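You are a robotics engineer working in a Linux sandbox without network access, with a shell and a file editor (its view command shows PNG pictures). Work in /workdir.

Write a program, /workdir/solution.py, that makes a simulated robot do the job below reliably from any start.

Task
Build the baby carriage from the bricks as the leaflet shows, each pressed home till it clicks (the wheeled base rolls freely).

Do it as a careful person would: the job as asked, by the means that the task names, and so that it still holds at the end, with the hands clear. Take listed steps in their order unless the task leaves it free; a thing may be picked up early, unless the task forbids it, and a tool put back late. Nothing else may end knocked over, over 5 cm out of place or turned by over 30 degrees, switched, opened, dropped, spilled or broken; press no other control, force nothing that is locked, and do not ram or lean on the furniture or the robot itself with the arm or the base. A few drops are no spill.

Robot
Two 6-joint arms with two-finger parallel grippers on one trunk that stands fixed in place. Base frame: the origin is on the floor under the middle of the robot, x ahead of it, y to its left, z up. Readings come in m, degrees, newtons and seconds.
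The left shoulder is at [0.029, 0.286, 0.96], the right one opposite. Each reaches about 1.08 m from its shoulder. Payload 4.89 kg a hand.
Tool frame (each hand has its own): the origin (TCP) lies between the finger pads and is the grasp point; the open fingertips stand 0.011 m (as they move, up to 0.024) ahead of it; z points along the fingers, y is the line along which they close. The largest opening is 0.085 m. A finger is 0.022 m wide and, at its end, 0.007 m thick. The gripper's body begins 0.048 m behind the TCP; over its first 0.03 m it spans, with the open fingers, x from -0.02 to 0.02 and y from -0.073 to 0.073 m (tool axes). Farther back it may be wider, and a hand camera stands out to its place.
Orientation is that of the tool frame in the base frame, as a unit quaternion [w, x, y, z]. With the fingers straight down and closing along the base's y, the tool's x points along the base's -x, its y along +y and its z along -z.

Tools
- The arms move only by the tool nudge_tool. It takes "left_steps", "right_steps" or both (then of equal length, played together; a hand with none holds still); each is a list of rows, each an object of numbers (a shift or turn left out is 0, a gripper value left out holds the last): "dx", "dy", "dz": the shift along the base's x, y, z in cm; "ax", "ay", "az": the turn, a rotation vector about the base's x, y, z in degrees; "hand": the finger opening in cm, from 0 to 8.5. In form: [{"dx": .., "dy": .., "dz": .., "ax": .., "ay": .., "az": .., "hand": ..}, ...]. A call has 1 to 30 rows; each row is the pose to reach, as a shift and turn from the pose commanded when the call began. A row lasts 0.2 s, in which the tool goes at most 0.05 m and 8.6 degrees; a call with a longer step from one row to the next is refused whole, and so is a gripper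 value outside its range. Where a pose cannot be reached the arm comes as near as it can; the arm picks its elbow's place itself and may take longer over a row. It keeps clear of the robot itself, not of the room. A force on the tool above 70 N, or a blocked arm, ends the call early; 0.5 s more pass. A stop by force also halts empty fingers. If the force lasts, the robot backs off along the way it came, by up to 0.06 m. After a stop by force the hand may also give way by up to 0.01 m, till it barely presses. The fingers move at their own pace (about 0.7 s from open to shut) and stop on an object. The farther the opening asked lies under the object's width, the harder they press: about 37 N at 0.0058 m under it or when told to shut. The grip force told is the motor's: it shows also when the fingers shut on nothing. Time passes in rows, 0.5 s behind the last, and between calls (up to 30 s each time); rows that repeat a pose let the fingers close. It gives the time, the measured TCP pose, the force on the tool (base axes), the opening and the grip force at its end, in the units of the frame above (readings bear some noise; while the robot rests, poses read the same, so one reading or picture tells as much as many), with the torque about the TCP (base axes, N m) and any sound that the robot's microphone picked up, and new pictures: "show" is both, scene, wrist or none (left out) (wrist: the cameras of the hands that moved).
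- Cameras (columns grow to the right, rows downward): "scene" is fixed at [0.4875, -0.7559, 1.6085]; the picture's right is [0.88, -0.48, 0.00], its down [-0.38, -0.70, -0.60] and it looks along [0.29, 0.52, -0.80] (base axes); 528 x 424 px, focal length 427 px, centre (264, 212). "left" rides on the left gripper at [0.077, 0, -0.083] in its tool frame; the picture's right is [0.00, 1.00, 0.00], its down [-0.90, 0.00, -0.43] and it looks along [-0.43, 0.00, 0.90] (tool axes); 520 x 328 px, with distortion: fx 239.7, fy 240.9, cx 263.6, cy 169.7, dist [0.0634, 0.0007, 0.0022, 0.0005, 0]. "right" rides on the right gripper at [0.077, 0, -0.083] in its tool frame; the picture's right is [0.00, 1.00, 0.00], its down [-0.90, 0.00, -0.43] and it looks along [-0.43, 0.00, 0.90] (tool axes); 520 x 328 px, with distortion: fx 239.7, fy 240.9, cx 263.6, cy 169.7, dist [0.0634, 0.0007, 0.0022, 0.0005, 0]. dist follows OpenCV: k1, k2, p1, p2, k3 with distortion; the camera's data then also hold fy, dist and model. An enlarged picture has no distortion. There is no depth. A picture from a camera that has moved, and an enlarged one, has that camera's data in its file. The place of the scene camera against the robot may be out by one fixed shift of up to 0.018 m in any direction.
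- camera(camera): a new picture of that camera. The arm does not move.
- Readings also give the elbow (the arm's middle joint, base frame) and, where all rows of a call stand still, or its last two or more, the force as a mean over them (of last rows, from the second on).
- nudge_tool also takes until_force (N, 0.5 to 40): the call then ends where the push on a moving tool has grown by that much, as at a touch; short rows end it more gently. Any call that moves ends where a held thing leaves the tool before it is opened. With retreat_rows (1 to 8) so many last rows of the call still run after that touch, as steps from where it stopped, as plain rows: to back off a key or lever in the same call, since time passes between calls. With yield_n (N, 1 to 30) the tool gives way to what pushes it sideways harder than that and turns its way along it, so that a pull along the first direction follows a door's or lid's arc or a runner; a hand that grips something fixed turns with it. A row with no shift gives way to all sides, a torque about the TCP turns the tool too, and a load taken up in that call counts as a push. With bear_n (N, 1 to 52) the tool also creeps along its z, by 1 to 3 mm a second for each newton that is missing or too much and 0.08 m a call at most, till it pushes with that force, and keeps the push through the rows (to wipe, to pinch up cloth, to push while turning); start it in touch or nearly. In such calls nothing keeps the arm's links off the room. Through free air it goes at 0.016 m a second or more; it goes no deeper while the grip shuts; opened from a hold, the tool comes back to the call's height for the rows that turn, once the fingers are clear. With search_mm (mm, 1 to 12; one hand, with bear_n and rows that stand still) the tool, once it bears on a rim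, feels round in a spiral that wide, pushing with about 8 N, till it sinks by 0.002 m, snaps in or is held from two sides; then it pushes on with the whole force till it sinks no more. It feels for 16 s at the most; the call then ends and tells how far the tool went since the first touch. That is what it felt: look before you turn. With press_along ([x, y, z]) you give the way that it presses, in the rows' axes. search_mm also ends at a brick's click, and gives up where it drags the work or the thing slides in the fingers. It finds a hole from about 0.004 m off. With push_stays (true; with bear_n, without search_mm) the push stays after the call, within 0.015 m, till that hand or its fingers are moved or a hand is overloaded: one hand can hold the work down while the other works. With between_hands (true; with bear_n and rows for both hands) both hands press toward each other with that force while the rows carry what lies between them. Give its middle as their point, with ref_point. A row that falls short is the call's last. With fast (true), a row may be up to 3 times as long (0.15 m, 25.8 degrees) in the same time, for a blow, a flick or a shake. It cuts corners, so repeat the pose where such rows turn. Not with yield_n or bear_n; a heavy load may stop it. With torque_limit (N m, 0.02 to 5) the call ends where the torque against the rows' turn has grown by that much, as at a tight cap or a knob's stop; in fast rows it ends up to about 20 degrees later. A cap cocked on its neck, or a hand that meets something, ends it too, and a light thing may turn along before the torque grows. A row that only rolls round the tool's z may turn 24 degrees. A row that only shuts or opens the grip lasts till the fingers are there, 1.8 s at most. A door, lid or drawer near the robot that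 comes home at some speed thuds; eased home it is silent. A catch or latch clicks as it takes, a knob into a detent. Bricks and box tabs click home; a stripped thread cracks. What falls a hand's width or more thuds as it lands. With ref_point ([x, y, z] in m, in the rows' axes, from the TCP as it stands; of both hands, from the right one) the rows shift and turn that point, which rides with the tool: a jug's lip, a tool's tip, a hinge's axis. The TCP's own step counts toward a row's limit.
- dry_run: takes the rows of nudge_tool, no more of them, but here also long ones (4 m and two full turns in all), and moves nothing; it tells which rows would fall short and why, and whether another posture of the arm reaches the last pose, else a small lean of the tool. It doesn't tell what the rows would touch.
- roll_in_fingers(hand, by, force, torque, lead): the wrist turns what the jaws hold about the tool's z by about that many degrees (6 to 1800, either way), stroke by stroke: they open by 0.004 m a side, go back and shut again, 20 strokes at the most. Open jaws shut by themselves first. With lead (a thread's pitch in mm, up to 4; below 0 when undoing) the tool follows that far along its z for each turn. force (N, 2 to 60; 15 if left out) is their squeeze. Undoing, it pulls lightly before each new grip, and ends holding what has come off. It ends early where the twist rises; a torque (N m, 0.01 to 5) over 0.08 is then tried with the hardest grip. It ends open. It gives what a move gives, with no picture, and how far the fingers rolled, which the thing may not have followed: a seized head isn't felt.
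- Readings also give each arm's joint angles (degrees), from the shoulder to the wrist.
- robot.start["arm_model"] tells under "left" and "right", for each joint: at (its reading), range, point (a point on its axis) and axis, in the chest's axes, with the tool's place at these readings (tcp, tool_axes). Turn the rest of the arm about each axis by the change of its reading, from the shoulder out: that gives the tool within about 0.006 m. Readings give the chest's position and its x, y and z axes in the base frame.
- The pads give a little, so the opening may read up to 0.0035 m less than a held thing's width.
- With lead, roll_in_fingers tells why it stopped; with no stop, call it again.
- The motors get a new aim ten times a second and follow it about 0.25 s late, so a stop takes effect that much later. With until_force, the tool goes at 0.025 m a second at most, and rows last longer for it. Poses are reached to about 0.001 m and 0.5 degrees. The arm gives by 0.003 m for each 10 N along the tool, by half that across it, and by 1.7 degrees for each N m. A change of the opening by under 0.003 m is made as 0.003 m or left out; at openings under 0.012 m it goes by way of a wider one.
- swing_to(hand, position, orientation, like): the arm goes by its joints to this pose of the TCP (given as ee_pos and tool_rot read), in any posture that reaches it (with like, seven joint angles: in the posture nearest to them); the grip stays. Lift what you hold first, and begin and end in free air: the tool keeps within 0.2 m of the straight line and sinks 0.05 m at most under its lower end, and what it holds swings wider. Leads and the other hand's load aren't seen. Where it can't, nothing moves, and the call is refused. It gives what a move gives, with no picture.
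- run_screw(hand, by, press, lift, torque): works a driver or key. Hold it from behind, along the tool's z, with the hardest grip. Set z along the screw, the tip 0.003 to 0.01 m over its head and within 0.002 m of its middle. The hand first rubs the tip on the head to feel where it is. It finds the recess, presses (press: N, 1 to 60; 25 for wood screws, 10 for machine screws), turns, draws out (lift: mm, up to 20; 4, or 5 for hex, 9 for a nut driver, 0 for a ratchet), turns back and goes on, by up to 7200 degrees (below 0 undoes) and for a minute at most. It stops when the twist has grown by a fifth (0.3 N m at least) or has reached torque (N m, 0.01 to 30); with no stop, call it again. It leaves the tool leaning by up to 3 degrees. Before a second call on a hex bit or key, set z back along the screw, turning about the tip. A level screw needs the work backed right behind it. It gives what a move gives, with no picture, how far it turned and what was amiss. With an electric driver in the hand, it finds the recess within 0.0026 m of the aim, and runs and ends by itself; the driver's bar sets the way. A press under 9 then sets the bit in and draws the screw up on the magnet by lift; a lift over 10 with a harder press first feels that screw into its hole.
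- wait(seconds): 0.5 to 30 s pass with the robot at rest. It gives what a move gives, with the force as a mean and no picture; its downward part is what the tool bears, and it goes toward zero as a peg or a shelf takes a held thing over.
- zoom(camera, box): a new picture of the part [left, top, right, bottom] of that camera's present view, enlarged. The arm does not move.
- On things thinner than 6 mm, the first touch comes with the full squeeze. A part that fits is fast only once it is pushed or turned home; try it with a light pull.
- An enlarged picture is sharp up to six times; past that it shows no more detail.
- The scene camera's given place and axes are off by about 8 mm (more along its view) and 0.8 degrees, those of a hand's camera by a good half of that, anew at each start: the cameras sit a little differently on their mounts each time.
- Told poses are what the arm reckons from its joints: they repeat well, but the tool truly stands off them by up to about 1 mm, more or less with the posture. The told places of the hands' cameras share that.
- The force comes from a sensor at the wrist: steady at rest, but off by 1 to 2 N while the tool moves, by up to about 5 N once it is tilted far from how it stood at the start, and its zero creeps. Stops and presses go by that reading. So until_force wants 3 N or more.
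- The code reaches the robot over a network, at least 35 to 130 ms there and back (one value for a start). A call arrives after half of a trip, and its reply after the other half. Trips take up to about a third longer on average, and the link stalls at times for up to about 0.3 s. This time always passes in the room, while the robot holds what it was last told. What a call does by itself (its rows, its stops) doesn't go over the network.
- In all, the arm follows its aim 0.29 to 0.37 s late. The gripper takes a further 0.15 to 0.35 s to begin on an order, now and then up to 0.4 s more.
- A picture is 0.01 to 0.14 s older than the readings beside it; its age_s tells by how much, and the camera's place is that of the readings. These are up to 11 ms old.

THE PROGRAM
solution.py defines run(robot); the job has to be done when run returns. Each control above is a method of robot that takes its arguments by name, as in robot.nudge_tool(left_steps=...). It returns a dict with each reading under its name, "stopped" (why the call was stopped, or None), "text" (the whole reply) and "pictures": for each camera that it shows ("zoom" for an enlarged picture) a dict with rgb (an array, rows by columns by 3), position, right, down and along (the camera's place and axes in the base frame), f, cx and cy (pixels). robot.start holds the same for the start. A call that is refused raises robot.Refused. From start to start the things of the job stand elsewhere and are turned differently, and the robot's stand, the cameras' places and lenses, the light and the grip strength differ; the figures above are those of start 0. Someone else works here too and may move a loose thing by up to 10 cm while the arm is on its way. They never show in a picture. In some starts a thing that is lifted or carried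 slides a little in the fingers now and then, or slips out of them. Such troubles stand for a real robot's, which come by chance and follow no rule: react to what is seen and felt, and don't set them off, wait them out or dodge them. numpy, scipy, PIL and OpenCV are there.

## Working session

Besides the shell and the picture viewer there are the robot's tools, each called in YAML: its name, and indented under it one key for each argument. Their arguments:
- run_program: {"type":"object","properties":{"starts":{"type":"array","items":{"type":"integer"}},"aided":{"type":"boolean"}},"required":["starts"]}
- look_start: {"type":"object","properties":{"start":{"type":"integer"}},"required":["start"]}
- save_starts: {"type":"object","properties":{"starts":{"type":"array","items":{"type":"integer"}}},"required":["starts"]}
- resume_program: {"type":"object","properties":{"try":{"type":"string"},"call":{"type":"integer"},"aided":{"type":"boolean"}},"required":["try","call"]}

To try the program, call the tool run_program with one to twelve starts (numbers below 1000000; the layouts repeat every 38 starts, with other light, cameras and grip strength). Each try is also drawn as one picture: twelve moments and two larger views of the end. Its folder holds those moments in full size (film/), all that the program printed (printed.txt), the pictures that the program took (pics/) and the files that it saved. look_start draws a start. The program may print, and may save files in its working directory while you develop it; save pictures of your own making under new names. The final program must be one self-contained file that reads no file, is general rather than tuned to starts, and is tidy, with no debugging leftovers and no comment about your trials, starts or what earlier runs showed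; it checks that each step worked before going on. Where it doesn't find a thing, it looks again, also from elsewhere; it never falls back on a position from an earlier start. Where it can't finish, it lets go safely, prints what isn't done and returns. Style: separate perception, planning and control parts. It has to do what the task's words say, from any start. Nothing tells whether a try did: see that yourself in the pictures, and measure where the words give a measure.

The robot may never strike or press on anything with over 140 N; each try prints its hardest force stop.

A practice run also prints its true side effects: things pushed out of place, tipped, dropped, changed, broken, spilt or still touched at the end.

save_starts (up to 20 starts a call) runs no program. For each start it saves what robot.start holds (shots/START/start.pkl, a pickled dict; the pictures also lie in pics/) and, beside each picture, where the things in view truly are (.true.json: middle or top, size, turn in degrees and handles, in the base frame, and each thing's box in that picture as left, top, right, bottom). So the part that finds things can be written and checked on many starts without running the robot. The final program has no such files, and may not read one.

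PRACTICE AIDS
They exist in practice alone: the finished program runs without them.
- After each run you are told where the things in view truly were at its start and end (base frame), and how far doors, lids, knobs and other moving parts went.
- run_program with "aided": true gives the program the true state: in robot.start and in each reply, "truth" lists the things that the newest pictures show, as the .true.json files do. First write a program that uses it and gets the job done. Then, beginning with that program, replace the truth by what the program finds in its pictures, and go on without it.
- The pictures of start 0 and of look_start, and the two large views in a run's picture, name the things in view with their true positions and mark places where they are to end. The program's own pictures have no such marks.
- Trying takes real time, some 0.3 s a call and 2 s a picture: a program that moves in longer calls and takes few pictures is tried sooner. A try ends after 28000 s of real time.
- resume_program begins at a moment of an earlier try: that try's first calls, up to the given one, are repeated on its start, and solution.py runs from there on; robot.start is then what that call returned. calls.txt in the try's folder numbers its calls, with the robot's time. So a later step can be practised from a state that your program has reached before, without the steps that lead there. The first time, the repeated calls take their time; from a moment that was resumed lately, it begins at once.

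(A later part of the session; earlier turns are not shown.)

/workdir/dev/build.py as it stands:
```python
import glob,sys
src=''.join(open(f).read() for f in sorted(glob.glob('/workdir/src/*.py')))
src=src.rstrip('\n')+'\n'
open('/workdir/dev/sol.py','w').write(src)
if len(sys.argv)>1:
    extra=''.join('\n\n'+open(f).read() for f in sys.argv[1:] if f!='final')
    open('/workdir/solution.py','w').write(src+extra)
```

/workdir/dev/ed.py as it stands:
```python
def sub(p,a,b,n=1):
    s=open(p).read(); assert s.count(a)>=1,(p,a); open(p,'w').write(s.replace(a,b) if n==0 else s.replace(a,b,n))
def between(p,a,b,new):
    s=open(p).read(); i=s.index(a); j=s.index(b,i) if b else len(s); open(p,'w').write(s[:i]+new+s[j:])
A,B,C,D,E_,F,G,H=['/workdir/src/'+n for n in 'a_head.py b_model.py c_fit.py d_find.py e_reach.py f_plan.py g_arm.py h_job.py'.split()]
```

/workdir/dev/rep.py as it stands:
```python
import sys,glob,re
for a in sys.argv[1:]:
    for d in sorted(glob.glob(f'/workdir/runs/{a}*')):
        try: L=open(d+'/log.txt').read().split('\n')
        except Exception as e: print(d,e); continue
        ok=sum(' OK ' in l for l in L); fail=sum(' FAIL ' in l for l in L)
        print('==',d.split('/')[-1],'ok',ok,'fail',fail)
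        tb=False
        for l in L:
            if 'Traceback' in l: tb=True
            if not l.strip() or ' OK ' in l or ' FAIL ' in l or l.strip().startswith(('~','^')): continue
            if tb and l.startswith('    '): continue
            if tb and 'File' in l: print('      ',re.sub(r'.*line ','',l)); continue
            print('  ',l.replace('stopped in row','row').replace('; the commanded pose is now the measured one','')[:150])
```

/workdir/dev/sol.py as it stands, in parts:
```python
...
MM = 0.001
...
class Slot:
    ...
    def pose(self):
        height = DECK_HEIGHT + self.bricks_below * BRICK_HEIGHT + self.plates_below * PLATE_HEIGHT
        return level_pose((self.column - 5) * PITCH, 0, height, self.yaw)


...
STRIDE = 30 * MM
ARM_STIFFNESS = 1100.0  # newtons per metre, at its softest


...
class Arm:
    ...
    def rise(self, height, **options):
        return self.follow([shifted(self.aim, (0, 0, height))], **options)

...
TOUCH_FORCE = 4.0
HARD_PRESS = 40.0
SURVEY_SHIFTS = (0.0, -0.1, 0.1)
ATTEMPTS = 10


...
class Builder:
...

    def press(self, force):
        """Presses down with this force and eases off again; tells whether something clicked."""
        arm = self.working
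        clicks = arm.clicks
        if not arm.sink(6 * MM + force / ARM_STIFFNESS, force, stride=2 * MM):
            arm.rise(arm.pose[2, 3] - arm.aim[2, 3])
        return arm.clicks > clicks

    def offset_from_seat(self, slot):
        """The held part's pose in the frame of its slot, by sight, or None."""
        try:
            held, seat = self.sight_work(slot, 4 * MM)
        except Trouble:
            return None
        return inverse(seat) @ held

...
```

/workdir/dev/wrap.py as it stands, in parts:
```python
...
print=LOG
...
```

```bash
cd /workdir; python3 dev/rep.py 029; python3 - <<'EOF'
for r in ('028_start120',):
    L=[l.split() for l in open(f'/workdir/runs/{r}/calls.txt')]
    t=0; out=[]
    for n,s,_,k in L:
        s=float(s); out.append(f'Z{n}' if k=='zoom' else '%.1f'%(s-t)); t=s
    print(' '.join(out[95:]))
EOF
cat runs/02[2-9]*/moves.txt | grep -i "70 N\|force on the tool\|above" | cut -c1-260 | head -20
```

```text
== 029_start120 ok 17 fail 1
     99.2 #55 v24 moving the yellow 2x4 brick
    124.8 #69 v26 moving the green 2x3 brick
    153.4 #86 v29 moving the wheeled base
    415.9 #242 v60 trouble: the light blue 2x2 brick is not where it was
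    509.4 #302 v73      offset [-0.46 -0.41  3.65 -0.15 -0.52 -0.19] held [-2.48 -1.86 -0.02]
    510.8 #304 v74      offset [-0.97 -1.47  8.33 -0.23 -0.48 -0.27] held [-2.36 -2.19 -0.  ]
    646.6 #400 v93 moving the green 2x2 slope
    788.0 #485 v108 moving the black 2x4 brick
    848.1 #522 v114 built 17 cpu 70 mem 312
3.6 Z97 2.4 2.3 1.4 1.2 3.0 Z103 2.1 1.2 2.2 1.3 1.0 1.2 3.0 Z111 1.6 1.8 Z114 1.2 3.0 1.4 1.2 Z119 5.0 2.6 Z122 1.8 1.1 2.2 1.5 1.0 1.2 3.0 Z130 1.7 1.8 Z133 1.2 1.0 1.0 1.0 0.9 Z139 3.0 1.4 1.2 Z143 4.2 4.2 Z146 1.9 1.1 2.2 2.0 1.0 1.1 4.0 Z154 1.7 1.8 Z157 1.2 0.9 1.0 2.5 Z162 1.2 Z164 1.9 Z166 2.6 2.8 Z169 1.2 1.0 0.9 1.0 3.0 1.4 1.2 Z177 3.2 Z179 2.2 1.2 2.1 2.0 1.0 1.2 3.0 Z187 1.9 1.8 Z190 1.2 1.0 0.9 1.0 0.9 Z196 1.2 1.0 0.9 3.9 1.3 1.2 Z203 5.4 2.4 Z206 2.1 3.3 2.2 2.0 1.0 1.1 2.8 Z214 1.9 1.8 Z217 1.2 1.0 3.3 1.4 1.2 Z223 5.1 4.9 Z226 1.8 2.2 2.2 2.0 0.9 1.3 3.0 Z234 1.9 1.8 Z237 1.1 1.0 3.1 1.4 1.2 Z243 4.5 4.1 Z246 1.7 1.2 2.2 2.0 1.0 1.1 5.2 1.6 Z255 2.3 1.8 Z258 1.2 1.0 1.0 1.0 0.9 Z264 3.9 1.4 1.1 Z268 4.7 Z270 2.0 1.2 2.1 2.0 1.0 1.2 3.2 Z278 2.1 1.7 Z281 1.2 2.9 1.4 1.1 Z286 5.0 3.3 Z289 1.8 1.2 2.2 2.0 1.0 1.1 5.0 Z297 1.9 1.9 Z300 1.2 0.9 2.9 1.4 1.1 Z306 4.4 Z308 1.7 1.2 2.2 1.6 0.9 1.2 4.2 Z316 2.3 1.8 Z319 1.3 0.9 1.0 1.0 1.0 3.0 1.2 1.2 Z328 4.0 3.2 Z331 1.7 1.2 2.1 2.1 0.9 1.2 3.6 Z339 2.0 1.9 Z342 1.2 1.0 1.0 3.0 1.1 1.2 Z349 5.0 3.0 Z352 2.4 1.2 2.2 1.5 1.0 1.1 5.1 Z360 2.1 1.9 Z363 1.2 1.0 3.7 1.1 1.2 Z369 3.7 Z371 2.0 1.2 2.2 2.0 1.0 1.1 3.4 Z379 2.4 1.8 Z382 1.2 1.0 1.0 2.9 1.1 1.2 Z389 4.7 2.4 Z392 1.9 1.1 2.2 1.5 1.0 1.1 2.4 Z400 2.2 2.1 1.4 1.1 5.3 1.5 Z407 1.6 1.2 2.2 1.6 0.9 1.2 5.3 5.1 1.8 Z417 2.1 1.8 Z420 1.2 1.0 0.9 1.0 2.9 1.3 1.2 Z428 2.3 Z430 1.7 1.2 2.2 1.6 0.9 1.2 5.2 1.6 Z439 2.2 1.7 Z442 1.2 1.0 0.9 3.0 1.4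 1.2 Z449 4.9 4.2 Z452 1.9 1.1 2.2 2.2 1.0 1.2 4.2 Z460 2.4 1.9 Z463 1.3 1.0 1.0 3.3 1.4 1.2 Z470 5.7 2.4 Z473 1.9 1.2 2.1 1.6 1.0 1.2 2.0 Z481 2.2 2.4 1.8 1.1 1.8 Z487 1.9 1.1 2.2 1.6 1.0 1.1 4.0 Z495 3.1 1.8 Z498 1.3 1.0 1.0 0.9 1.0 Z504 1.4 0.9 1.0 1.0 0.9 Z510 1.3 0.9 1.0 1.0 2.9 1.4 1.2 Z518 4.5
  90.1 #51 l 21 [ 0.  0. -2.  0. -0. -0.] {'until_force': 4.0} [0.82, 0.2999, 0.764] F [-0.1, -0.4, 1.2] w 0.02 0.1 ['stopped in row 14 (left hand): the force on the tool changed by as much as was asked; the commanded pose now l']
 102.4 #56 r 21 [ 0.  0. -2.  0. -0.  0.] {'until_force': 4.0} [0.6796, -0.2597, 0.7644] F [0.2, 0.0, 0.9] w 0.02 0.0 ['stopped in row 12 (right hand): the force on the tool changed by as much as was asked; the commanded pose now ']
 130.2 #70 l 17 [ 0.   0.  -1.6 -0.  -0.  -0. ] {'until_force': 4.0} [0.8382, 0.0592, 0.7703] F [0.0, -0.3, 1.6] w 0.0316 42.8 ['stopped in row 9 (left hand): the force on the tool changed by as much as was asked; the commanded pose now li']
 156.4 #85 r 17 [ 0.   0.  -1.6  0.  -0.  -0. ] {'until_force': 4.0} [0.6794, -0.1603, 0.7703] F [0.0, 0.0, 0.9] w 0.0316 43.0 ['stopped in row 7 (right hand): the force on the tool changed by as much as was asked; the commanded pose now l']
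 181.8 #101 r 17 [ 0.   0.  -1.6  0.  -0.   0. ] {'until_force': 4.0} [0.7601, -0.0594, 0.774] F [0.1, 0.1, 1.5] w 0.0636 41.9 ['stopped in row 7 (right hand): the force on the tool changed by as much as was asked; the commanded pose now l']
 213.6 #117 l 17 [ 0.   0.  -1.6  0.   0.  -0. ] {'until_force': 4.0} [0.7615, 0.0577, 0.7667] F [0.2, 0.3, 1.3] w 0.0316 42.8 ['stopped in row 8 (left hand): the force on the tool changed by as much as was asked; the commanded pose now li']
 244.3 #136 l 14 [ 0.    0.   -2.75 -0.    0.    0.  ] {'until_force': 23.6} [0.7161, -0.1019, 0.8024] F [0.5, 0.0, 1.3] w 0.0316 42.6 ['heard: click', 'stopped in row 11 (left hand): the force on the tool changed by as much as was asked; the commanded pose no
 278.9 #158 r 14 [ 0.    0.   -2.75 -0.    0.    0.  ] {'until_force': 23.6} [0.7482, -0.0708, 0.8026] F [-0.6, 0.9, 1.7] w 0.0316 42.8 ['heard: click', 'stopped in row 11 (right hand): the force on the tool changed by as much as was asked; the commanded pose 
 305.2 #177 r 14 [ 0.    0.   -2.75  0.   -0.    0.  ] {'until_force': 23.6} [0.792, -0.0289, 0.8062] F [0.0, 0.1, 1.5] w 0.0316 43.0 ['stopped in row 10 (right hand): the force on the tool changed by as much as was asked; the commanded pose now ']
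 319.5 #191 r 15 [ 0.    0.   -2.88  0.    0.    0.  ] {'until_force': 25.1} [0.7919, -0.0285, 0.8062] F [-0.4, 0.1, 0.9] w 0.0316 43.4 ['stopped in row 11 (right hand): the force on the tool changed by as much as was asked; the commanded pose now ']
 323.7 #193 r 22 [ 0.    0.   -4.24  0.    0.    0.  ] {'until_force': 40.0} [0.7947, -0.0265, 0.8009] F [-1.1, 1.2, 2.9] w 0.0316 42.4 ['heard: click', 'stopped in row 16 (right hand): the force on the tool changed by as much as was asked; the commanded pose 
 388.2 #242 r 19 [ 0.    0.   -3.69  0.   -0.   -0.  ] {'until_force': 34.0} [0.7789, -0.0432, 0.8138] F [-1.1, 1.4, 2.5] w 0.0316 42.6 ['heard: click', 'stopped in row 16 (right hand): the force on the tool changed by as much as was asked; the commanded pose 
 416.5 #261 r 17 [ 0.   0.  -1.6  0.  -0.  -0. ] {'until_force': 4.0} [0.8937, 0.1358, 0.7727] F [0.7, 0.6, 0.3] w 0.0316 42.4 ['stopped in row 9 (right hand): the force on the tool changed by as much as was asked; the commanded pose now l']
 455.7 #287 l 17 [ 0.    0.   -3.36 -0.    0.   -0.  ] {'until_force': 30.4} [0.7561, -0.065, 0.8273] F [0.6, -0.1, 3.5] w 0.0316 43.2 ['heard: click', 'stopped in row 13 (left hand): the force on the tool changed by as much as was asked; the commanded pose no
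 491.6 #313 r 17 [ 0.    0.   -3.36  0.   -0.    0.  ] {'until_force': 30.4} [0.8008, -0.0218, 0.828] F [1.0, -0.3, 3.0] w 0.0316 41.9 ['heard: click', 'stopped in row 14 (right hand): the force on the tool changed by as much as was asked; the commanded pose n
 526.7 #335 l 19 [ 0.    0.   -3.69  0.   -0.   -0.  ] {'until_force': 34.0} [0.7806, -0.0429, 0.8465] F [-1.6, 2.3, 3.3] w 0.0316 42.9 ['heard: click', 'stopped in row 14 (left hand): the force on the tool changed by as much as was asked; the commanded pose n
 586.7 #368 l 14 [ 0.    0.   -2.75 -0.    0.    0.  ] {'until_force': 23.6} [0.7445, -0.0768, 0.8461] F [0.4, 0.7, 2.8] w 0.0316 42.7 ['heard: click', 'stopped in row 11 (left hand): the force on the tool changed by as much as was asked; the commanded pose no
 622.6 #393 r 14 [ 0.    0.   -2.75  0.   -0.    0.  ] {'until_force': 23.6} [0.8124, -0.0122, 0.8464] F [-1.1, 1.0, 3.1] w 0.0316 42.5 ['heard: click', 'stopped in row 11 (right hand): the force on the tool changed by as much as was asked; the commanded pose 
 656.5 #414 l 14 [ 0.    0.   -2.75 -0.    0.    0.  ] {'until_force': 23.6} [0.7699, -0.0526, 0.8603] F [-0.3, 1.4, 1.8] w 0.0316 42.4 ['heard: click', 'stopped in row 12 (left hand): the force on the tool changed by as much as was asked; the commanded pose n
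 707.6 #444 r 14 [ 0.    0.   -2.75 -0.   -0.    0.  ] {'until_force': 23.6} [0.7469, -0.0747, 0.8665] F [-0.1, -0.1, 1.7] w 0.0316 42.5 ['heard: click', 'stopped in row 12 (right hand): the force on the tool changed by as much as was asked; the commanded pose
```

```bash
cd /workdir; cat > solution.py <<'EOF'
def run(robot):
    print(robot.start["stopped"], robot.start.get("heard"))
    for side in ("left", "right"):
        print(side, robot.start[side + "_ee_pos"], robot.start[side + "_contact_force"], robot.start[side + "_gripper_width"])
EOF
```

```text
(no output)
```

resume_program:
  try: "028_start120"
  call: 200

```text
start 120: the program ran to its end; ended at 347 s after 0 calls; force stops 1, the hardest at 70 N; side effects: pram is still touched; picture: runs/030_start120/film.png
truly, at the start (base frame, m): grey wheeled base middle [0.909, -0.195, 0.758], turned 135.0 degrees; red two-by-two brick middle [0.796, -0.036, 0.752], turned -61.0 degrees; red two-by-two brick middle [0.718, -0.037, 0.752], turned -143.0 degrees; orange round brick middle [0.669, 0.043, 0.752], turned -169.0 degrees; white two-by-six building plate middle [0.737, -0.181, 0.745], turned 56.0 degrees; blue two-by-four brick middle [0.966, 0.327, 0.752], turned 91.0 degrees; blue two-by-four brick middle [0.883, -0.034, 0.752], turned 4.0 degrees; light blue two-by-two brick middle [0.877, 0.297, 0.752], turned 157.0 degrees; yellow two-by-four brick middle [0.731, 0.037, 0.752], turned -106.0 degrees; light blue two-by-two brick middle [0.768, -0.317, 0.752], turned 82.0 degrees; pink two-by-two building plate middle [0.795, 0.141, 0.745], turned -60.0 degrees; red two-by-two brick middle [0.71, 0.337, 0.752], turned -84.0 degrees; light green two-by-four brick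 middle [0.802, 0.34, 0.752], turned -25.0 degrees; red two-by-two brick middle [0.901, -0.358, 0.752], turned -152.0 degrees; light green two-by-three brick middle [0.721, 0.173, 0.752], turned 147.0 degrees; light green two-by-two sloped brick middle [0.712, -0.354, 0.752], turned 175.0 degrees
truly, at the end (base frame, m): grey wheeled base middle [0.74, 0.083, 0.758], turned 121.0 degrees; red two-by-two brick middle [0.796, -0.036, 0.752], turned -61.0 degrees; red two-by-two brick middle [0.715, 0.124, 0.784], turned -59.0 degrees; orange round brick middle [0.773, 0.028, 0.784], turned 121.0 degrees; white two-by-six building plate middle [0.732, 0.097, 0.796], turned 121.0 degrees; blue two-by-four brick middle [0.966, 0.327, 0.752], turned 91.0 degrees; blue two-by-four brick middle [0.883, -0.034, 0.752], turned 4.0 degrees; light blue two-by-two brick middle [0.877, 0.297, 0.752], turned 157.0 degrees; yellow two-by-four brick middle [0.72, -0.099, 0.752], turned -166.0 degrees; pink two-by-two building plate middle [0.795, 0.141, 0.745], turned -60.0 degrees; red two-by-two brick middle [0.748, 0.069, 0.784], turned -149.0 degrees; light green two-by-four brick middle [0.802, 0.34, 0.752], turned -25.0 degrees; red two-by-two brick middle [0.901, -0.358, 0.752], turned -152.0 degrees; light green two-by-three brick middle [0.718, 0.22, 0.752], turned 116.0 degrees; black two-by-four brick middle [0.94, 0.046, 0.752], turned -48.0 degrees; light green two-by-three sloped brick middle [0.885, 0.13, 0.752], turned 37.0 degrees
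stopped in row 16 (right hand): the force on the tool passed its limit at 70 N (the readings are from after the stop); the commanded pose is now the measured one click
left [0.619, 0.4999, 0.9996] [-0.2, 0.1, -0.1] 0.0416
right [0.7321, 0.0959, 0.8065] [-0.5, -0.8, 1.3] 0.0312
```

```bash
cd /workdir; cp final_v1.py solution.py; grep -h "press . white" runs/02[2-9]*/log.txt | sed 's/.*press//' | awk '{print}' | cut -c1-130; echo; python3 - <<'EOF'
import glob,re,collections,numpy as np
D=collections.defaultdict(list)
for f in glob.glob('/workdir/runs/02[2-9]*/log.txt'):
    for l in open(f):
        m=re.search(r'press . (.*) ([\d.]+) (OK|FAIL) \[.*\] low \[(.*)\] stop (\w+)',l)
        if m: D[(m[1],round(float(m[2])) if float(m[2])==40 else 0)].append((float(m[4].split()[2]),m[3]=='OK',m[5]=='True',float(m[2])))
for k,v in sorted(D.items()):
    a=np.array(v); ok=a[a[:,1]==1]
    print(k,len(a),'ok',len(ok),'nostop',int((a[:,2]==0).sum()),'low pct',np.percentile(a[:,0],[0,10,50,90]).round(1),'F',a[:,3].min())
EOF
```

```text
 r white 2x6 plate 34.0 OK [-0.14 -0.25  5.22  0.35 -0.01  0.25] low [ 4.22 -0.67 -2.28] stop True
 r white 2x6 plate 34.0 OK [-0.34  0.35  5.56 -0.41  0.35 -0.06] low [  2.16   0.02 -16.34] stop True
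 r white 2x6 plate 34.0 OK [ 0.02 -0.18  5.07 -0.13 -0.21  0.28] low [ 1.06 -0.49 -3.03] stop True
 r white 2x6 plate 34.0 OK [-0.41  0.07  5.49  0.15  0.19  0.12] low [-2.53  1.38 -8.78] stop True
 r white 2x6 plate 34.0 OK [ 0.16 -0.11  4.99 -0.28  0.28 -0.01] low [-1.4   0.65 -3.8 ] stop True
 r white 2x6 plate 34.0 OK [ 0.11 -0.17  5.09  0.33 -0.15 -0.17] low [ -0.26   0.81 -13.72] stop False
 r white 2x6 plate 34.0 OK [-0.31 -0.45  5.1  -0.22  0.41  0.38] low [ -0.75   1.02 -16.49] stop False
 r white 2x6 plate 34.0 OK [ 0.23 -0.2   5.68 -0.03  0.1   0.29] low [ 3.46 -1.32 -3.12] stop True
 r white 2x6 plate 34.0 OK [-0.2  -0.21  5.03 -0.08 -0.76  0.32] low [-1.62  0.5  -4.17] stop True
 r white 2x6 plate 34.0 OK [-0.11  0.3   5.68  0.24  0.3  -0.22] low [ -0.46   0.21 -15.82] stop False
 r white 2x6 plate 34.0 OK [-0.26 -0.36  5.46  0.26  0.31 -0.06] low [ -0.5    0.98 -16.34] stop False
 r white 2x6 plate 34.0 OK [ 0.03  0.33  5.11 -0.07  0.29  0.19] low [-4.3   0.65 -3.97] stop True
 r white 2x6 plate 34.0 FAIL [ 0.23  0.16  5.59 -0.53 -0.21 -0.16] low [ 4.45 -0.4  -0.42] stop True
 r white 2x6 plate 40.0 OK [-0.28 -0.03  3.9  -0.31  0.   -0.1 ] low [  3.72  -1.54 -11.71] stop True
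 r white 2x6 plate 34.0 OK [ 0.14 -0.02  5.33 -0.1   0.    0.12] low [  0.64  -1.22 -15.27] stop False
 r white 2x6 plate 34.0 OK [-0.28  0.2   5.5  -0.06  0.49 -0.22] low [ 0.66  0.31 -2.59] stop True
 r white 2x6 plate 34.0 OK [-0.21 -0.43  5.39 -0.22  0.25 -0.02] low [ 3.38 -0.55 -4.31] stop True
 r white 2x6 plate 34.0 OK [ 0.21  0.3   5.91 -0.25 -0.1  -0.1 ] low [-0.78  0.67 -1.78] stop True
 r white 2x6 plate 34.0 OK [ 0.31 -0.34  5.64  0.05  0.39  0.04] low [-0.51 -0.05 -2.56] stop True
 r white 2x6 plate 34.0 OK [-0.03  0.25  5.75 -0.25  0.13  0.05] low [  0.96  -0.71 -14.84] stop False
 r white 2x6 plate 34.0 OK [ 0.21 -0.01  5.41 -0.21  0.26  0.13] low [ 3.27 -0.31 -3.48] stop True
 r white 2x6 plate 34.0 OK [-0.24 -0.34  4.59  0.35  0.07  0.1 ] low [ -0.17  -0.73 -15.91] stop False
 r white 2x6 plate 34.0 OK [ 0.22  0.08  5.26 -0.49 -0.04 -0.41] low [ 3.99 -0.04 -1.93] stop True
 r white 2x6 plate 34.0 OK [-0.05  0.01  4.63 -0.18  0.13 -0.18] low [-3.4   0.46 -1.45] stop True
 r white 2x6 plate 34.0 OK [ 0.44  0.11  5.46  0.03 -0.09  0.07] low [ 1.15 -0.39 -3.54] stop True
 r white 2x6 plate 34.0 OK [-0.08  0.13  5.85 -0.29 -0.28  0.49] low [ 3.89 -0.15  0.28] stop True
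 r white 2x6 plate 34.0 OK [-0.38  0.15  5.81 -0.48  0.53  0.15] low [ 0.87 -0.05 -4.  ] stop True
 r white 2x6 plate 34.0 OK [-0.4  -0.19  4.55 -0.   -0.09  0.03] low [ -0.62   0.19 -16.25] stop False
 r white 2x6 plate 34.0 OK [-0.1  -0.21  5.32 -0.18  0.32  0.32] low [-4.89  0.32 -2.74] stop True
 r white 2x6 plate 34.0 OK [-0.19 -0.26  5.13 -0.28 -0.28  0.12] low [-3.29  0.31 -4.16] stop True
 r white 2x6 plate 34.0 OK [-0.32  0.22  5.    0.18 -0.2  -0.16] low [ 0.72  0.35 -3.81] stop True
 r white 2x6 plate 34.0 OK [-0.17  0.21  4.88 -0.14 -0.35 -0.03] low [ -0.13  -0.27 -13.32] stop False
 r white 2x6 plate 34.0 OK [ 0.26 -0.3   5.29  0.15  0.24  0.09] low [ 1.51  0.16 -3.51] stop True
 r white 2x6 plate 34.0 OK [ 0.01 -0.07  4.85 -0.38 -0.01  0.36] low [ -0.14  -0.45 -16.05] stop False

('black 2x4 brick', 0) 31 ok 31 nostop 0 low pct [-2.6 -0.9 -0.4 -0. ] F 23.6
('blue 2x4 brick', 0) 71 ok 65 nostop 0 low pct [-8.3 -3.9 -0.5  0.1] F 30.4
('blue 2x4 brick', 40) 1 ok 1 nostop 0 low pct [-0.2 -0.2 -0.2 -0.2] F 40.0
('green 2x2 slope', 0) 37 ok 25 nostop 0 low pct [-3.5 -1.4 -0.5  3.2] F 23.6
('green 2x2 slope', 40) 8 ok 8 nostop 0 low pct [-5.2 -4.4 -2.3 -1.3] F 40.0
('green 2x3 brick', 0) 34 ok 32 nostop 0 low pct [-1.9 -0.4 -0.1  0.2] F 23.6
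('green 2x3 brick', 40) 1 ok 1 nostop 0 low pct [-1.1 -1.1 -1.1 -1.1] F 40.0
('green 2x3 slope', 0) 33 ok 30 nostop 0 low pct [-5.3 -3.9 -0.7 -0.1] F 30.4
('green 2x3 slope', 40) 3 ok 2 nostop 0 low pct [-3.6 -3.1 -1.2 -1. ] F 40.0
('green 2x4 brick', 0) 36 ok 33 nostop 0 low pct [-9.3 -3.7 -0.6 -0.1] F 34.0
('light blue 2x2 brick', 0) 71 ok 64 nostop 0 low pct [-2.8 -1.1 -0.4  0.5] F 23.6
('light blue 2x2 brick', 40) 2 ok 2 nostop 0 low pct [-3.8 -3.7 -3.3 -3. ] F 40.0
('orange round brick', 0) 40 ok 40 nostop 0 low pct [-3.5 -1.2 -0.7 -0.4] F 23.6
('pink 2x2 plate', 0) 37 ok 33 nostop 0 low pct [-2.3 -1.6 -0.6  0.8] F 23.6
('red 2x2 brick', 0) 150 ok 129 nostop 0 low pct [-2.9 -1.  -0.4  2.7] F 22.0
('red 2x2 brick', 40) 9 ok 8 nostop 0 low pct [-3.9 -3.6 -1.4  1.1] F 40.0
('white 2x6 plate', 0) 33 ok 32 nostop 10 low pct [-16.5 -16.2  -4.   -1.8] F 34.0
('white 2x6 plate', 40) 1 ok 1 nostop 0 low pct [-11.7 -11.7 -11.7 -11.7] F 40.0
('yellow 2x4 brick', 0) 33 ok 33 nostop 0 low pct [-8.1 -3.4 -0.4 -0. ] F 34.0
```

```bash
cd /workdir; cat > solution.py <<'EOF'
def run(robot):
    print(robot.start["right_ee_pos"], robot.start["right_contact_force"])
    for i in range(9):
        r = robot.nudge_tool(right_steps=[{"dz": -0.2}, {"dz": -0.4}], until_force=30)
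        print(i, r["t"], r["right_ee_pos"], r["right_contact_force"], r.get("heard"), r["stopped"] and r["stopped"][:60])
EOF
```

```text
(no output)
```

resume_program:
  try: "028_start120"
  call: 199

```text
start 120: the program ran to its end; ended at 354 s after 9 calls; force stops 0; side effects: pram is still touched; pram is still touched; picture: runs/031_start120/film.png
truly, at the start (base frame, m): grey wheeled base middle [0.909, -0.195, 0.758], turned 135.0 degrees; red two-by-two brick middle [0.796, -0.036, 0.752], turned -61.0 degrees; red two-by-two brick middle [0.718, -0.037, 0.752], turned -143.0 degrees; orange round brick middle [0.669, 0.043, 0.752], turned -169.0 degrees; white two-by-six building plate middle [0.737, -0.181, 0.745], turned 56.0 degrees; blue two-by-four brick middle [0.966, 0.327, 0.752], turned 91.0 degrees; blue two-by-four brick middle [0.883, -0.034, 0.752], turned 4.0 degrees; light blue two-by-two brick middle [0.877, 0.297, 0.752], turned 157.0 degrees; yellow two-by-four brick middle [0.731, 0.037, 0.752], turned -106.0 degrees; light blue two-by-two brick middle [0.768, -0.317, 0.752], turned 82.0 degrees; pink two-by-two building plate middle [0.795, 0.141, 0.745], turned -60.0 degrees; red two-by-two brick middle [0.71, 0.337, 0.752], turned -84.0 degrees; light green two-by-four brick middle [0.802, 0.34, 0.752], turned -25.0 degrees; red two-by-two brick middle [0.901, -0.358, 0.752], turned -152.0 degrees; light green two-by-three brick middle [0.721, 0.173, 0.752], turned 147.0 degrees; light green two-by-two sloped brick middle [0.712, -0.354, 0.752], turned 175.0 degrees
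truly, at the end (base frame, m): grey wheeled base middle [0.741, 0.083, 0.758], turned 121.0 degrees; red two-by-two brick middle [0.796, -0.036, 0.752], turned -61.0 degrees; red two-by-two brick middle [0.716, 0.125, 0.784], turned -59.0 degrees; orange round brick middle [0.773, 0.028, 0.784], turned 121.0 degrees; white two-by-six building plate middle [0.733, 0.097, 0.796], turned 121.0 degrees; blue two-by-four brick middle [0.966, 0.327, 0.752], turned 91.0 degrees; blue two-by-four brick middle [0.883, -0.034, 0.752], turned 4.0 degrees; light blue two-by-two brick middle [0.877, 0.297, 0.752], turned 157.0 degrees; yellow two-by-four brick middle [0.72, -0.099, 0.752], turned -166.0 degrees; pink two-by-two building plate middle [0.795, 0.141, 0.745], turned -60.0 degrees; red two-by-two brick middle [0.749, 0.07, 0.784], turned -149.0 degrees; light green two-by-four brick middle [0.802, 0.34, 0.752], turned -25.0 degrees; red two-by-two brick middle [0.901, -0.358, 0.752], turned -152.0 degrees; light green two-by-three brick middle [0.718, 0.22, 0.752], turned 116.0 degrees; black two-by-four brick middle [0.94, 0.046, 0.752], turned -48.0 degrees; light green two-by-three sloped brick middle [0.885, 0.13, 0.752], turned 37.0 degrees
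[0.7324, 0.096, 0.8219] [-0.1, -0.7, -1.2]
0 344.4 [0.7324, 0.096, 0.8196] [-1.4, -2.0, 3.3] None None
1 345.6 [0.7324, 0.0961, 0.8193] [-2.9, -2.9, 9.7] None None
2 346.7 [0.7324, 0.0963, 0.8188] [-5.1, -4.0, 16.7] None None
3 347.9 [0.7324, 0.0966, 0.8177] [-5.0, -4.4, 21.1] None None
4 349.1 [0.7323, 0.0965, 0.8146] [-5.9, -4.0, 23.2] click None
5 350.2 [0.7321, 0.0968, 0.8134] [-7.7, -5.7, 28.3] None None
6 351.4 [0.7328, 0.0967, 0.8072] [-5.7, -4.2, 23.8] None None
7 352.6 [0.7324, 0.0968, 0.8056] [-8.3, -5.1, 29.9] None None
8 353.7 [0.7329, 0.0968, 0.7996] [-6.5, -5.8, 26.3] None None
```

```bash
cd /workdir; python3 - <<'EOF'
import sys; sys.path.insert(0,'dev')
from ed import *
between(H,'    def press(self, force):','    def offset_from_seat','''    def press(self, force):
        """Presses down, a stretch at a time, till it clicks or takes this force; tells whether it clicked."""
        arm = self.working
        clicks, unloaded, top = arm.clicks, arm.force[2], arm.pose[2, 3]
        for stretch in PRESS_STRETCHES:
            if (not arm.rise(-stretch, stride=2 * MM) or arm.clicks > clicks
                    or arm.force[2] - unloaded > force or top - arm.pose[2, 3] > DEEPEST_PRESS):
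                break
        arm.rise(arm.pose[2, 3] - arm.aim[2, 3])
        return arm.clicks > clicks

''')
sub(H,'HARD_PRESS = 40.0\n','HARD_PRESS = 40.0\nPRESS_STRETCHES = (10 * MM,) + 9 * (4 * MM,)\nDEEPEST_PRESS = 12 * MM\n')
sub(G,'ARM_STIFFNESS = 1100.0  # newtons per metre, at its softest\n','')
EOF
python3 dev/build.py dev/wrap.py; python3 dev/lint.py; grep -n ARM_STIFF src/*.py
```

```text
unused run
```

run_program:
  starts: [120,97,107,124,125,126]
  aided: true

```text
start 120: the program ran to its end; ended at 837 s after 522 calls; force stops 0; side effects: none; picture: runs/032_start120/film.png
truly, at the start (base frame, m): grey wheeled base middle [0.909, -0.195, 0.758], turned 135.0 degrees; red two-by-two brick middle [0.796, -0.036, 0.752], turned -61.0 degrees; red two-by-two brick middle [0.718, -0.037, 0.752], turned -143.0 degrees; orange round brick middle [0.669, 0.043, 0.752], turned -169.0 degrees; white two-by-six building plate middle [0.737, -0.181, 0.745], turned 56.0 degrees; blue two-by-four brick middle [0.966, 0.327, 0.752], turned 91.0 degrees; blue two-by-four brick middle [0.883, -0.034, 0.752], turned 4.0 degrees; light blue two-by-two brick middle [0.877, 0.297, 0.752], turned 157.0 degrees; yellow two-by-four brick middle [0.731, 0.037, 0.752], turned -106.0 degrees; light blue two-by-two brick middle [0.768, -0.317, 0.752], turned 82.0 degrees; pink two-by-two building plate middle [0.795, 0.141, 0.745], turned -60.0 degrees; red two-by-two brick middle [0.71, 0.337, 0.752], turned -84.0 degrees; light green two-by-four brick middle [0.802, 0.34, 0.752], turned -25.0 degrees; red two-by-two brick middle [0.901, -0.358, 0.752], turned -152.0 degrees; light green two-by-three brick middle [0.721, 0.173, 0.752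], turned 147.0 degrees; light green two-by-two sloped brick middle [0.712, -0.354, 0.752], turned 175.0 degrees
truly, at the end (base frame, m): grey wheeled base middle [0.737, 0.084, 0.758], turned 120.0 degrees; red two-by-two brick middle [0.762, 0.042, 0.867], turned 121.0 degrees; red two-by-two brick middle [0.713, 0.125, 0.784], turned -60.0 degrees; orange round brick middle [0.769, 0.029, 0.784], turned 120.0 degrees; white two-by-six building plate middle [0.729, 0.097, 0.797], turned 120.0 degrees; blue two-by-four brick middle [0.713, 0.125, 0.809], turned 120.0 degrees; blue two-by-four brick middle [0.745, 0.07, 0.809], turned -59.0 degrees; light blue two-by-two brick middle [0.705, 0.139, 0.829], turned -60.0 degrees; yellow two-by-four brick middle [0.729, 0.098, 0.829], turned -60.0 degrees; light blue two-by-two brick middle [0.754, 0.056, 0.828], turned 31.0 degrees; pink two-by-two building plate middle [0.737, 0.084, 0.841], turned -150.0 degrees; red two-by-two brick middle [0.745, 0.07, 0.784], turned -149.0 degrees; light green two-by-four brick middle [0.713, 0.125, 0.848], turned 120.0 degrees; red two-by-two brick middle [0.754, 0.056, 0.848], turned 121.0 degrees; light green two-by-three brick middle [0.725, 0.105, 0.867], turned 120.0 degrees; light green two-by-two sloped brick middle [0.705, 0.139, 0.867], turned 120.0 degrees

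start 97: the program ran to its end; ended at 802 s after 516 calls; force stops 0; side effects: none; picture: runs/032_start97/film.png
truly, at the start (base frame, m): grey wheeled base middle [0.934, -0.088, 0.758], turned 57.0 degrees; red two-by-two brick middle [0.76, -0.303, 0.752], turned -141.0 degrees; red two-by-two brick middle [0.719, -0.455, 0.752], turned -44.0 degrees; orange round brick middle [0.859, 0.368, 0.752], turned 18.0 degrees; white two-by-six building plate middle [0.772, -0.208, 0.745], turned 47.0 degrees; blue two-by-four brick middle [0.948, 0.391, 0.752], turned 89.0 degrees; blue two-by-four brick middle [0.662, -0.179, 0.752], turned 92.0 degrees; light blue two-by-two brick middle [0.742, 0.034, 0.752], turned 23.0 degrees; yellow two-by-four brick middle [0.654, 0.011, 0.752], turned 9.0 degrees; light blue two-by-two brick middle [0.641, -0.264, 0.752], turned 56.0 degrees; pink two-by-two building plate middle [0.837, 0.051, 0.745], turned -134.0 degrees; red two-by-two brick middle [0.671, 0.386, 0.752], turned 80.0 degrees; light green two-by-four brick middle [0.742, 0.169, 0.752], turned -58.0 degrees; red two-by-two brick middle [0.681, -0.518, 0.752], turned -120.0 degrees; light green two-by-three brick middle [0.766, 0.253, 0.752], turned 179.0 degrees; light green two-by-two sloped brick middle [0.833, -0.386, 0.752], turned 168.0 degrees
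truly, at the end (base frame, m): grey wheeled base middle [0.757, -0.06, 0.758], turned 60.0 degrees; red two-by-two brick middle [0.734, -0.102, 0.867], turned 60.0 degrees; red two-by-two brick middle [0.742, -0.088, 0.848], turned 150.0 degrees; orange round brick middle [0.725, -0.116, 0.784], turned -120.0 degrees; white two-by-six building plate middle [0.765, -0.047, 0.797], turned 60.0 degrees; blue two-by-four brick middle [0.782, -0.019, 0.809], turned 60.0 degrees; blue two-by-four brick middle [0.749, -0.074, 0.809], turned -120.0 degrees; light blue two-by-two brick middle [0.741, -0.088, 0.828], turned -120.0 degrees; yellow two-by-four brick middle [0.766, -0.047, 0.829], turned 60.0 degrees; light blue two-by-two brick middle [0.79, -0.005, 0.829], turned 150.0 degrees; pink two-by-two building plate middle [0.758, -0.061, 0.841], turned 60.0 degrees; red two-by-two brick middle [0.781, -0.019, 0.784], turned 150.0 degrees; light green two-by-four brick middle [0.782, -0.019, 0.848], turned 60.0 degrees; red two-by-two brick middle [0.749, -0.074, 0.784], turned 150.0 degrees; light green two-by-three brick middle [0.77, -0.04, 0.867], turned -120.0 degrees; light green two-by-two sloped brick middle [0.79, -0.005, 0.867], turned 60.0 degrees

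start 107: the program ran to its end; ended at 780 s after 506 calls; force stops 0; side effects: none; picture: runs/032_start107/film.png
truly, at the start (base frame, m): grey wheeled base middle [0.919, -0.009, 0.758], turned -97.0 degrees; red two-by-two brick middle [0.953, -0.236, 0.752], turned 49.0 degrees; red two-by-two brick middle [0.77, -0.045, 0.752], turned -167.0 degrees; orange round brick middle [0.855, 0.142, 0.752], turned -14.0 degrees; white two-by-six building plate middle [0.86, -0.527, 0.745], turned -67.0 degrees; blue two-by-four brick middle [0.806, 0.4, 0.752], turned 47.0 degrees; blue two-by-four brick middle [0.685, -0.211, 0.752], turned 108.0 degrees; light blue two-by-two brick middle [0.688, 0.328, 0.752], turned 123.0 degrees; yellow two-by-four brick middle [0.829, 0.2, 0.752], turned 0.0 degrees; light blue two-by-two brick middle [0.814, -0.132, 0.752], turned 148.0 degrees; pink two-by-two building plate middle [0.7, 0.267, 0.745], turned 98.0 degrees; red two-by-two brick middle [0.846, 0.312, 0.752], turned -161.0 degrees; light green two-by-four brick middle [0.728, 0.185, 0.752], turned -77.0 degrees; red two-by-two brick middle [0.731, -0.325, 0.752], turned -28.0 degrees; light green two-by-three brick middle [0.954, 0.242, 0.752], turned 27.0 degrees; light green two-by-two sloped brick middle [0.883, -0.173, 0.752], turned 160.0 degrees
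truly, at the end (base frame, m): grey wheeled base middle [0.761, -0.057, 0.758], turned -137.0 degrees; red two-by-two brick middle [0.726, -0.09, 0.867], turned -47.0 degrees; red two-by-two brick middle [0.738, -0.079, 0.848], turned 43.0 degrees; orange round brick middle [0.715, -0.101, 0.784], turned -137.0 degrees; white two-by-six building plate middle [0.773, -0.046, 0.796], turned 43.0 degrees; blue two-by-four brick middle [0.75, -0.068, 0.809], turned -137.0 degrees; blue two-by-four brick middle [0.796, -0.024, 0.809], turned -137.0 degrees; light blue two-by-two brick middle [0.738, -0.079, 0.829], turned -47.0 degrees; yellow two-by-four brick middle [0.773, -0.046, 0.828], turned 43.0 degrees; light blue two-by-two brick middle [0.808, -0.013, 0.829], turned -137.0 degrees; pink two-by-two building plate middle [0.761, -0.057, 0.841], turned -47.0 degrees; red two-by-two brick middle [0.75, -0.068, 0.784], turned 43.0 degrees; light green two-by-four brick middle [0.796, -0.024, 0.848], turned 44.0 degrees; red two-by-two brick middle [0.796, -0.024, 0.784], turned 44.0 degrees; light green two-by-three brick middle [0.779, -0.04, 0.867], turned 43.0 degrees; light green two-by-two sloped brick middle [0.808, -0.013, 0.867], turned 43.0 degrees

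start 124: the program ran to its end; ended at 1103 s after 757 calls; force stops 0; side effects: none; picture: runs/032_start124/film.png
truly, at the start (base frame, m): grey wheeled base middle [0.936, 0.0, 0.758], turned 78.0 degrees; red two-by-two brick middle [0.873, -0.452, 0.752], turned 91.0 degrees; red two-by-two brick middle [0.757, 0.002, 0.752], turned 16.0 degrees; orange round brick middle [0.802, 0.31, 0.752], turned 109.0 degrees; white two-by-six building plate middle [0.794, -0.079, 0.745], turned -136.0 degrees; blue two-by-four brick middle [0.682, 0.138, 0.752], turned 17.0 degrees; blue two-by-four brick middle [0.732, -0.382, 0.752], turned -125.0 degrees; light blue two-by-two brick middle [0.823, 0.064, 0.752], turned 85.0 degrees; yellow two-by-four brick middle [0.879, 0.132, 0.752], turned 169.0 degrees; light blue two-by-two brick middle [0.847, -0.365, 0.752], turned 123.0 degrees; pink two-by-two building plate middle [0.692, 0.337, 0.745], turned 37.0 degrees; red two-by-two brick middle [0.82, 0.209, 0.752], turned 36.0 degrees; light green two-by-four brick middle [0.7, 0.254, 0.752], turned 139.0 degrees; red two-by-two brick middle [0.677, -0.103, 0.752], turned -20.0 degrees; light green two-by-three brick middle [0.979, 0.33, 0.752], turned -171.0 degrees; light green two-by-two sloped brick middle [0.943, -0.196, 0.752], turned 12.0 degrees
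truly, at the end (base frame, m): grey wheeled base middle [0.724, 0.016, 0.758], turned 91.0 degrees; red two-by-two brick middle [0.724, 0.0, 0.784], turned 1.0 degrees; red two-by-two brick middle [0.723, 0.064, 0.784], turned 91.0 degrees; orange round brick middle [0.725, -0.048, 0.784], turned 1.0 degrees; white two-by-six building plate middle [0.724, 0.032, 0.797], turned -89.0 degrees; blue two-by-four brick middle [0.723, 0.064, 0.809], turned 91.0 degrees; blue two-by-four brick middle [0.724, 0.0, 0.809], turned 91.0 degrees; yellow two-by-four brick middle [0.724, 0.032, 0.829], turned -89.0 degrees; light blue two-by-two brick middle [0.724, -0.016, 0.829], turned 1.0 degrees; pink two-by-two building plate middle [0.724, 0.016, 0.841], turned -89.0 degrees; red two-by-two brick middle [0.724, -0.016, 0.848], turned -89.0 degrees; light green two-by-four brick middle [0.724, 0.064, 0.848], turned -89.0 degrees; red two-by-two brick middle [0.677, -0.103, 0.752], turned -20.0 degrees; light green two-by-three brick middle [0.724, 0.04, 0.867], turned -89.0 degrees; light green two-by-two sloped brick middle [0.944, -0.197, 0.752], turned 11.0 degrees; black two-by-four brick middle [0.907, 0.245, 0.752], turned 176.0 degrees

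start 125: the program ran to its end; ended at 783 s after 533 calls; force stops 0; side effects: none; picture: runs/032_start125/film.png
truly, at the start (base frame, m): grey wheeled base middle [0.789, 0.067, 0.758], turned -4.0 degrees; red two-by-two brick middle [0.66, -0.083, 0.752], turned -34.0 degrees; red two-by-two brick middle [0.789, -0.042, 0.752], turned 179.0 degrees; orange round brick middle [0.675, 0.384, 0.752], turned 168.0 degrees; white two-by-six building plate middle [0.76, -0.196, 0.745], turned -60.0 degrees; blue two-by-four brick middle [0.691, 0.187, 0.752], turned 6.0 degrees; blue two-by-four brick middle [0.633, -0.319, 0.752], turned 69.0 degrees; light blue two-by-two brick middle [0.807, 0.32, 0.752], turned -170.0 degrees; yellow two-by-four brick middle [0.914, 0.32, 0.752], turned 46.0 degrees; light blue two-by-two brick middle [0.92, -0.161, 0.752], turned 47.0 degrees; pink two-by-two building plate middle [0.85, 0.418, 0.745], turned 167.0 degrees; red two-by-two brick middle [0.777, 0.229, 0.752], turned 81.0 degrees; light green two-by-four brick middle [0.902, 0.227, 0.752], turned -115.0 degrees; red two-by-two brick middle [0.738, -0.382, 0.752], turned 72.0 degrees; light green two-by-three brick middle [0.692, 0.316, 0.752], turned -78.0 degrees; light green two-by-two sloped brick middle [0.849, -0.108, 0.752], turned -97.0 degrees
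truly, at the end (base frame, m): grey wheeled base middle [0.718, 0.038, 0.758], turned -121.0 degrees; red two-by-two brick middle [0.694, -0.003, 0.867], turned 149.0 degrees; red two-by-two brick middle [0.743, 0.079, 0.784], turned -121.0 degrees; orange round brick middle [0.685, -0.017, 0.784], turned 59.0 degrees; white two-by-six building plate middle [0.727, 0.052, 0.796], turned 59.0 degrees; blue two-by-four brick middle [0.743, 0.079, 0.809], turned 59.0 degrees; blue two-by-four brick middle [0.71, 0.024, 0.809], turned -121.0 degrees; light blue two-by-two brick middle [0.702, 0.011, 0.829], turned 59.0 degrees; yellow two-by-four brick middle [0.727, 0.052, 0.829], turned 59.0 degrees; light blue two-by-two brick middle [0.751, 0.093, 0.829], turned 59.0 degrees; pink two-by-two building plate middle [0.719, 0.038, 0.842], turned 59.0 degrees; red two-by-two brick middle [0.702, 0.011, 0.848], turned -31.0 degrees; light green two-by-four brick middle [0.743, 0.079, 0.848], turned -121.0 degrees; red two-by-two brick middle [0.71, 0.024, 0.784], turned -31.0 degrees; light green two-by-three brick middle [0.731, 0.058, 0.867], turned 59.0 degrees; light green two-by-two sloped brick middle [0.752, 0.093, 0.867], turned 59.0 degrees

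start 126: the program ran to its end; ended at 825 s after 515 calls; force stops 0; side effects: none; picture: runs/032_start126/film.png
truly, at the start (base frame, m): grey wheeled base middle [0.89, -0.135, 0.758], turned -128.0 degrees; red two-by-two brick middle [0.942, -0.401, 0.752], turned -118.0 degrees; red two-by-two brick middle [0.861, -0.357, 0.752], turned 96.0 degrees; orange round brick middle [0.643, 0.201, 0.752], turned -150.0 degrees; white two-by-six building plate middle [0.697, -0.457, 0.745], turned 119.0 degrees; blue two-by-four brick middle [0.738, 0.271, 0.752], turned 67.0 degrees; blue two-by-four brick middle [0.673, -0.222, 0.752], turned -75.0 degrees; light blue two-by-two brick middle [0.692, 0.064, 0.752], turned 1.0 degrees; yellow two-by-four brick middle [0.953, 0.14, 0.752], turned 106.0 degrees; light blue two-by-two brick middle [0.738, -0.123, 0.752], turned 14.0 degrees; pink two-by-two building plate middle [0.784, 0.42, 0.745], turned 0.0 degrees; red two-by-two brick middle [0.84, 0.271, 0.752], turned -56.0 degrees; light green two-by-four brick middle [0.667, -0.016, 0.752], turned 82.0 degrees; red two-by-two brick middle [0.74, -0.233, 0.752], turned -77.0 degrees; light green two-by-three brick middle [0.835, 0.032, 0.752], turned 107.0 degrees; light green two-by-two sloped brick middle [0.783, -0.351, 0.752], turned -97.0 degrees
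truly, at the end (base frame, m): grey wheeled base middle [0.741, -0.077, 0.758], turned -135.0 degrees; red two-by-two brick middle [0.708, -0.112, 0.867], turned 135.0 degrees; red two-by-two brick middle [0.775, -0.043, 0.784], turned 135.0 degrees; orange round brick middle [0.696, -0.123, 0.784], turned 45.0 degrees; white two-by-six building plate middle [0.753, -0.066, 0.797], turned -135.0 degrees; blue two-by-four brick middle [0.73, -0.089, 0.809], turned -135.0 degrees; blue two-by-four brick middle [0.775, -0.043, 0.809], turned 45.0 degrees; light blue two-by-two brick middle [0.719, -0.1, 0.829], turned -135.0 degrees; yellow two-by-four brick middle [0.753, -0.066, 0.829], turned -135.0 degrees; light blue two-by-two brick middle [0.787, -0.032, 0.829], turned 45.0 degrees; pink two-by-two building plate middle [0.742, -0.078, 0.842], turned -135.0 degrees; red two-by-two brick middle [0.719, -0.101, 0.848], turned 135.0 degrees; light green two-by-four brick middle [0.775, -0.044, 0.848], turned 46.0 degrees; red two-by-two brick middle [0.73, -0.089, 0.784], turned 135.0 degrees; light green two-by-three brick middle [0.759, -0.061, 0.867], turned -135.0 degrees; light green two-by-two sloped brick middle [0.787, -0.032, 0.867], turned 46.0 degrees
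```

```bash
cd /workdir; python3 dev/rep.py 032; grep -h "press . white" runs/032*/log.txt | cut -c1-140
```

```text
== 032_start107 ok 17 fail 0
     98.1 #57 v25 moving the red 2x2 brick
    123.8 #73 v28 moving the wheeled base
    155.2 #90 v31 trouble: the orange round brick is not where it was
    285.1 #181 v49 trouble: the blue 2x4 brick is not where it was
    659.2 #436 v96 moving the green 2x3 slope
    780.0 #506 v107 built 17 cpu 67 mem 323
== 032_start120 ok 17 fail 0
    103.8 #55 v24 moving the yellow 2x4 brick
    129.4 #69 v26 moving the green 2x3 brick
    158.0 #86 v29 moving the wheeled base
    635.1 #397 v86 moving the green 2x2 slope
    771.2 #478 v100 moving the black 2x4 brick
    837.2 #522 v107 built 17 cpu 67 mem 319
== 032_start124 ok 13 fail 0
    101.7 #57 v25 moving the red 2x2 brick
    125.9 #71 v27 moving the green 2x3 slope
    156.0 #88 v30 trouble: something new lies on the building site
    164.8 #92 v32 moving the wheeled base
    291.1 #175 v47 moving the white 2x6 plate
    382.1 #235 v57 moving the blue 2x4 brick
    681.5 #471 v97 moving the green 2x3 brick
    716.7 #494 v100 trouble: the green 2x3 brick slipped out of the fingers
    769.0 #527 v106 trouble: the robot refused: row 1 steps farther than a row can; nothing moved
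    794.4 #544 v109 trouble: the robot refused: row 1 steps farther than a row can; nothing moved
    819.7 #561 v112 trouble: the robot refused: row 1 steps farther than a row can; nothing moved
    869.6 #598 v127 trouble: the robot refused: row 1 steps farther than a row can; nothing moved
    894.7 #615 v130 trouble: the robot refused: row 1 steps farther than a row can; nothing moved
    926.9 #632 v133 trouble: the robot refused: row 1 steps farther than a row can; nothing moved
    975.0 #669 v148 trouble: the robot refused: row 1 steps farther than a row can; nothing moved
   1006.9 #686 v151 trouble: the robot refused: row 1 steps farther than a row can; nothing moved
   1031.5 #703 v154 trouble: the robot refused: row 1 steps farther than a row can; nothing moved
   1087.9 #740 v169 trouble: the robot refused: row 1 steps farther than a row can; nothing moved
   1087.9 #740 v169 Traceback (most recent call last):
       2619, in run
       2625, in main
       2522, in build
       2516, in persist
   <run_path>.Trouble: too many tries
   1103.1 #747 v170 built 13 cpu 97 mem 322
== 032_start125 ok 17 fail 0
    126.0 #74 v33 moving the wheeled base
    332.3 #222 v59 moving the blue 2x4 brick
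    783.1 #533 v113 built 17 cpu 69 mem 309
== 032_start126 ok 17 fail 0
    111.1 #57 v25 moving the light blue 2x2 brick
    136.5 #73 v28 moving the wheeled base
    367.3 #221 v55 moving the yellow 2x4 brick
    568.8 #355 v79 moving the green 2x3 brick
    824.5 #515 v107 built 17 cpu 69 mem 324
== 032_start97 ok 17 fail 0
    103.5 #57 v25 moving the light blue 2x2 brick
    128.8 #73 v28 moving the wheeled base
    510.0 #322 v72 trouble: the red 2x2 brick slipped out of the fingers
    622.7 #405 v88 moving the green 2x2 slope
    802.1 #516 v107 built 17 cpu 68 mem 325
 276.1 #175 v47   press r white 2x6 plate 34.0 OK [-0.16  0.07  5.43 -0.4   0.34  0.22] low [-0.04 -0.02  0.23] stop False
 315.6 #190 v47   press r white 2x6 plate 34.0 OK [ 0.29 -0.03  4.92  0.38 -0.36 -0.06] low [ 0.74 -0.07 -1.38] stop False
 348.2 #210 v52   press r white 2x6 plate 34.0 OK [-0.1   0.16  4.86 -0.1   0.02  0.07] low [-0.06 -0.61 -1.64] stop False
 299.1 #198 v54   press r white 2x6 plate 34.0 OK [-0.61 -0.15  5.82 -0.29 -0.41  0.49] low [-0.62  0.11  3.42] stop False
 290.5 #172 v46   press r white 2x6 plate 34.0 OK [ 0.05 -0.06  4.77 -0.19 -0.08  0.21] low [ 0.43 -0.19  0.06] stop False
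 276.8 #168 v45   press r white 2x6 plate 34.0 OK [-0.42  0.02  5.49  0.17  0.06  0.03] low [ 0.27 -0.43 -0.61] stop False
```

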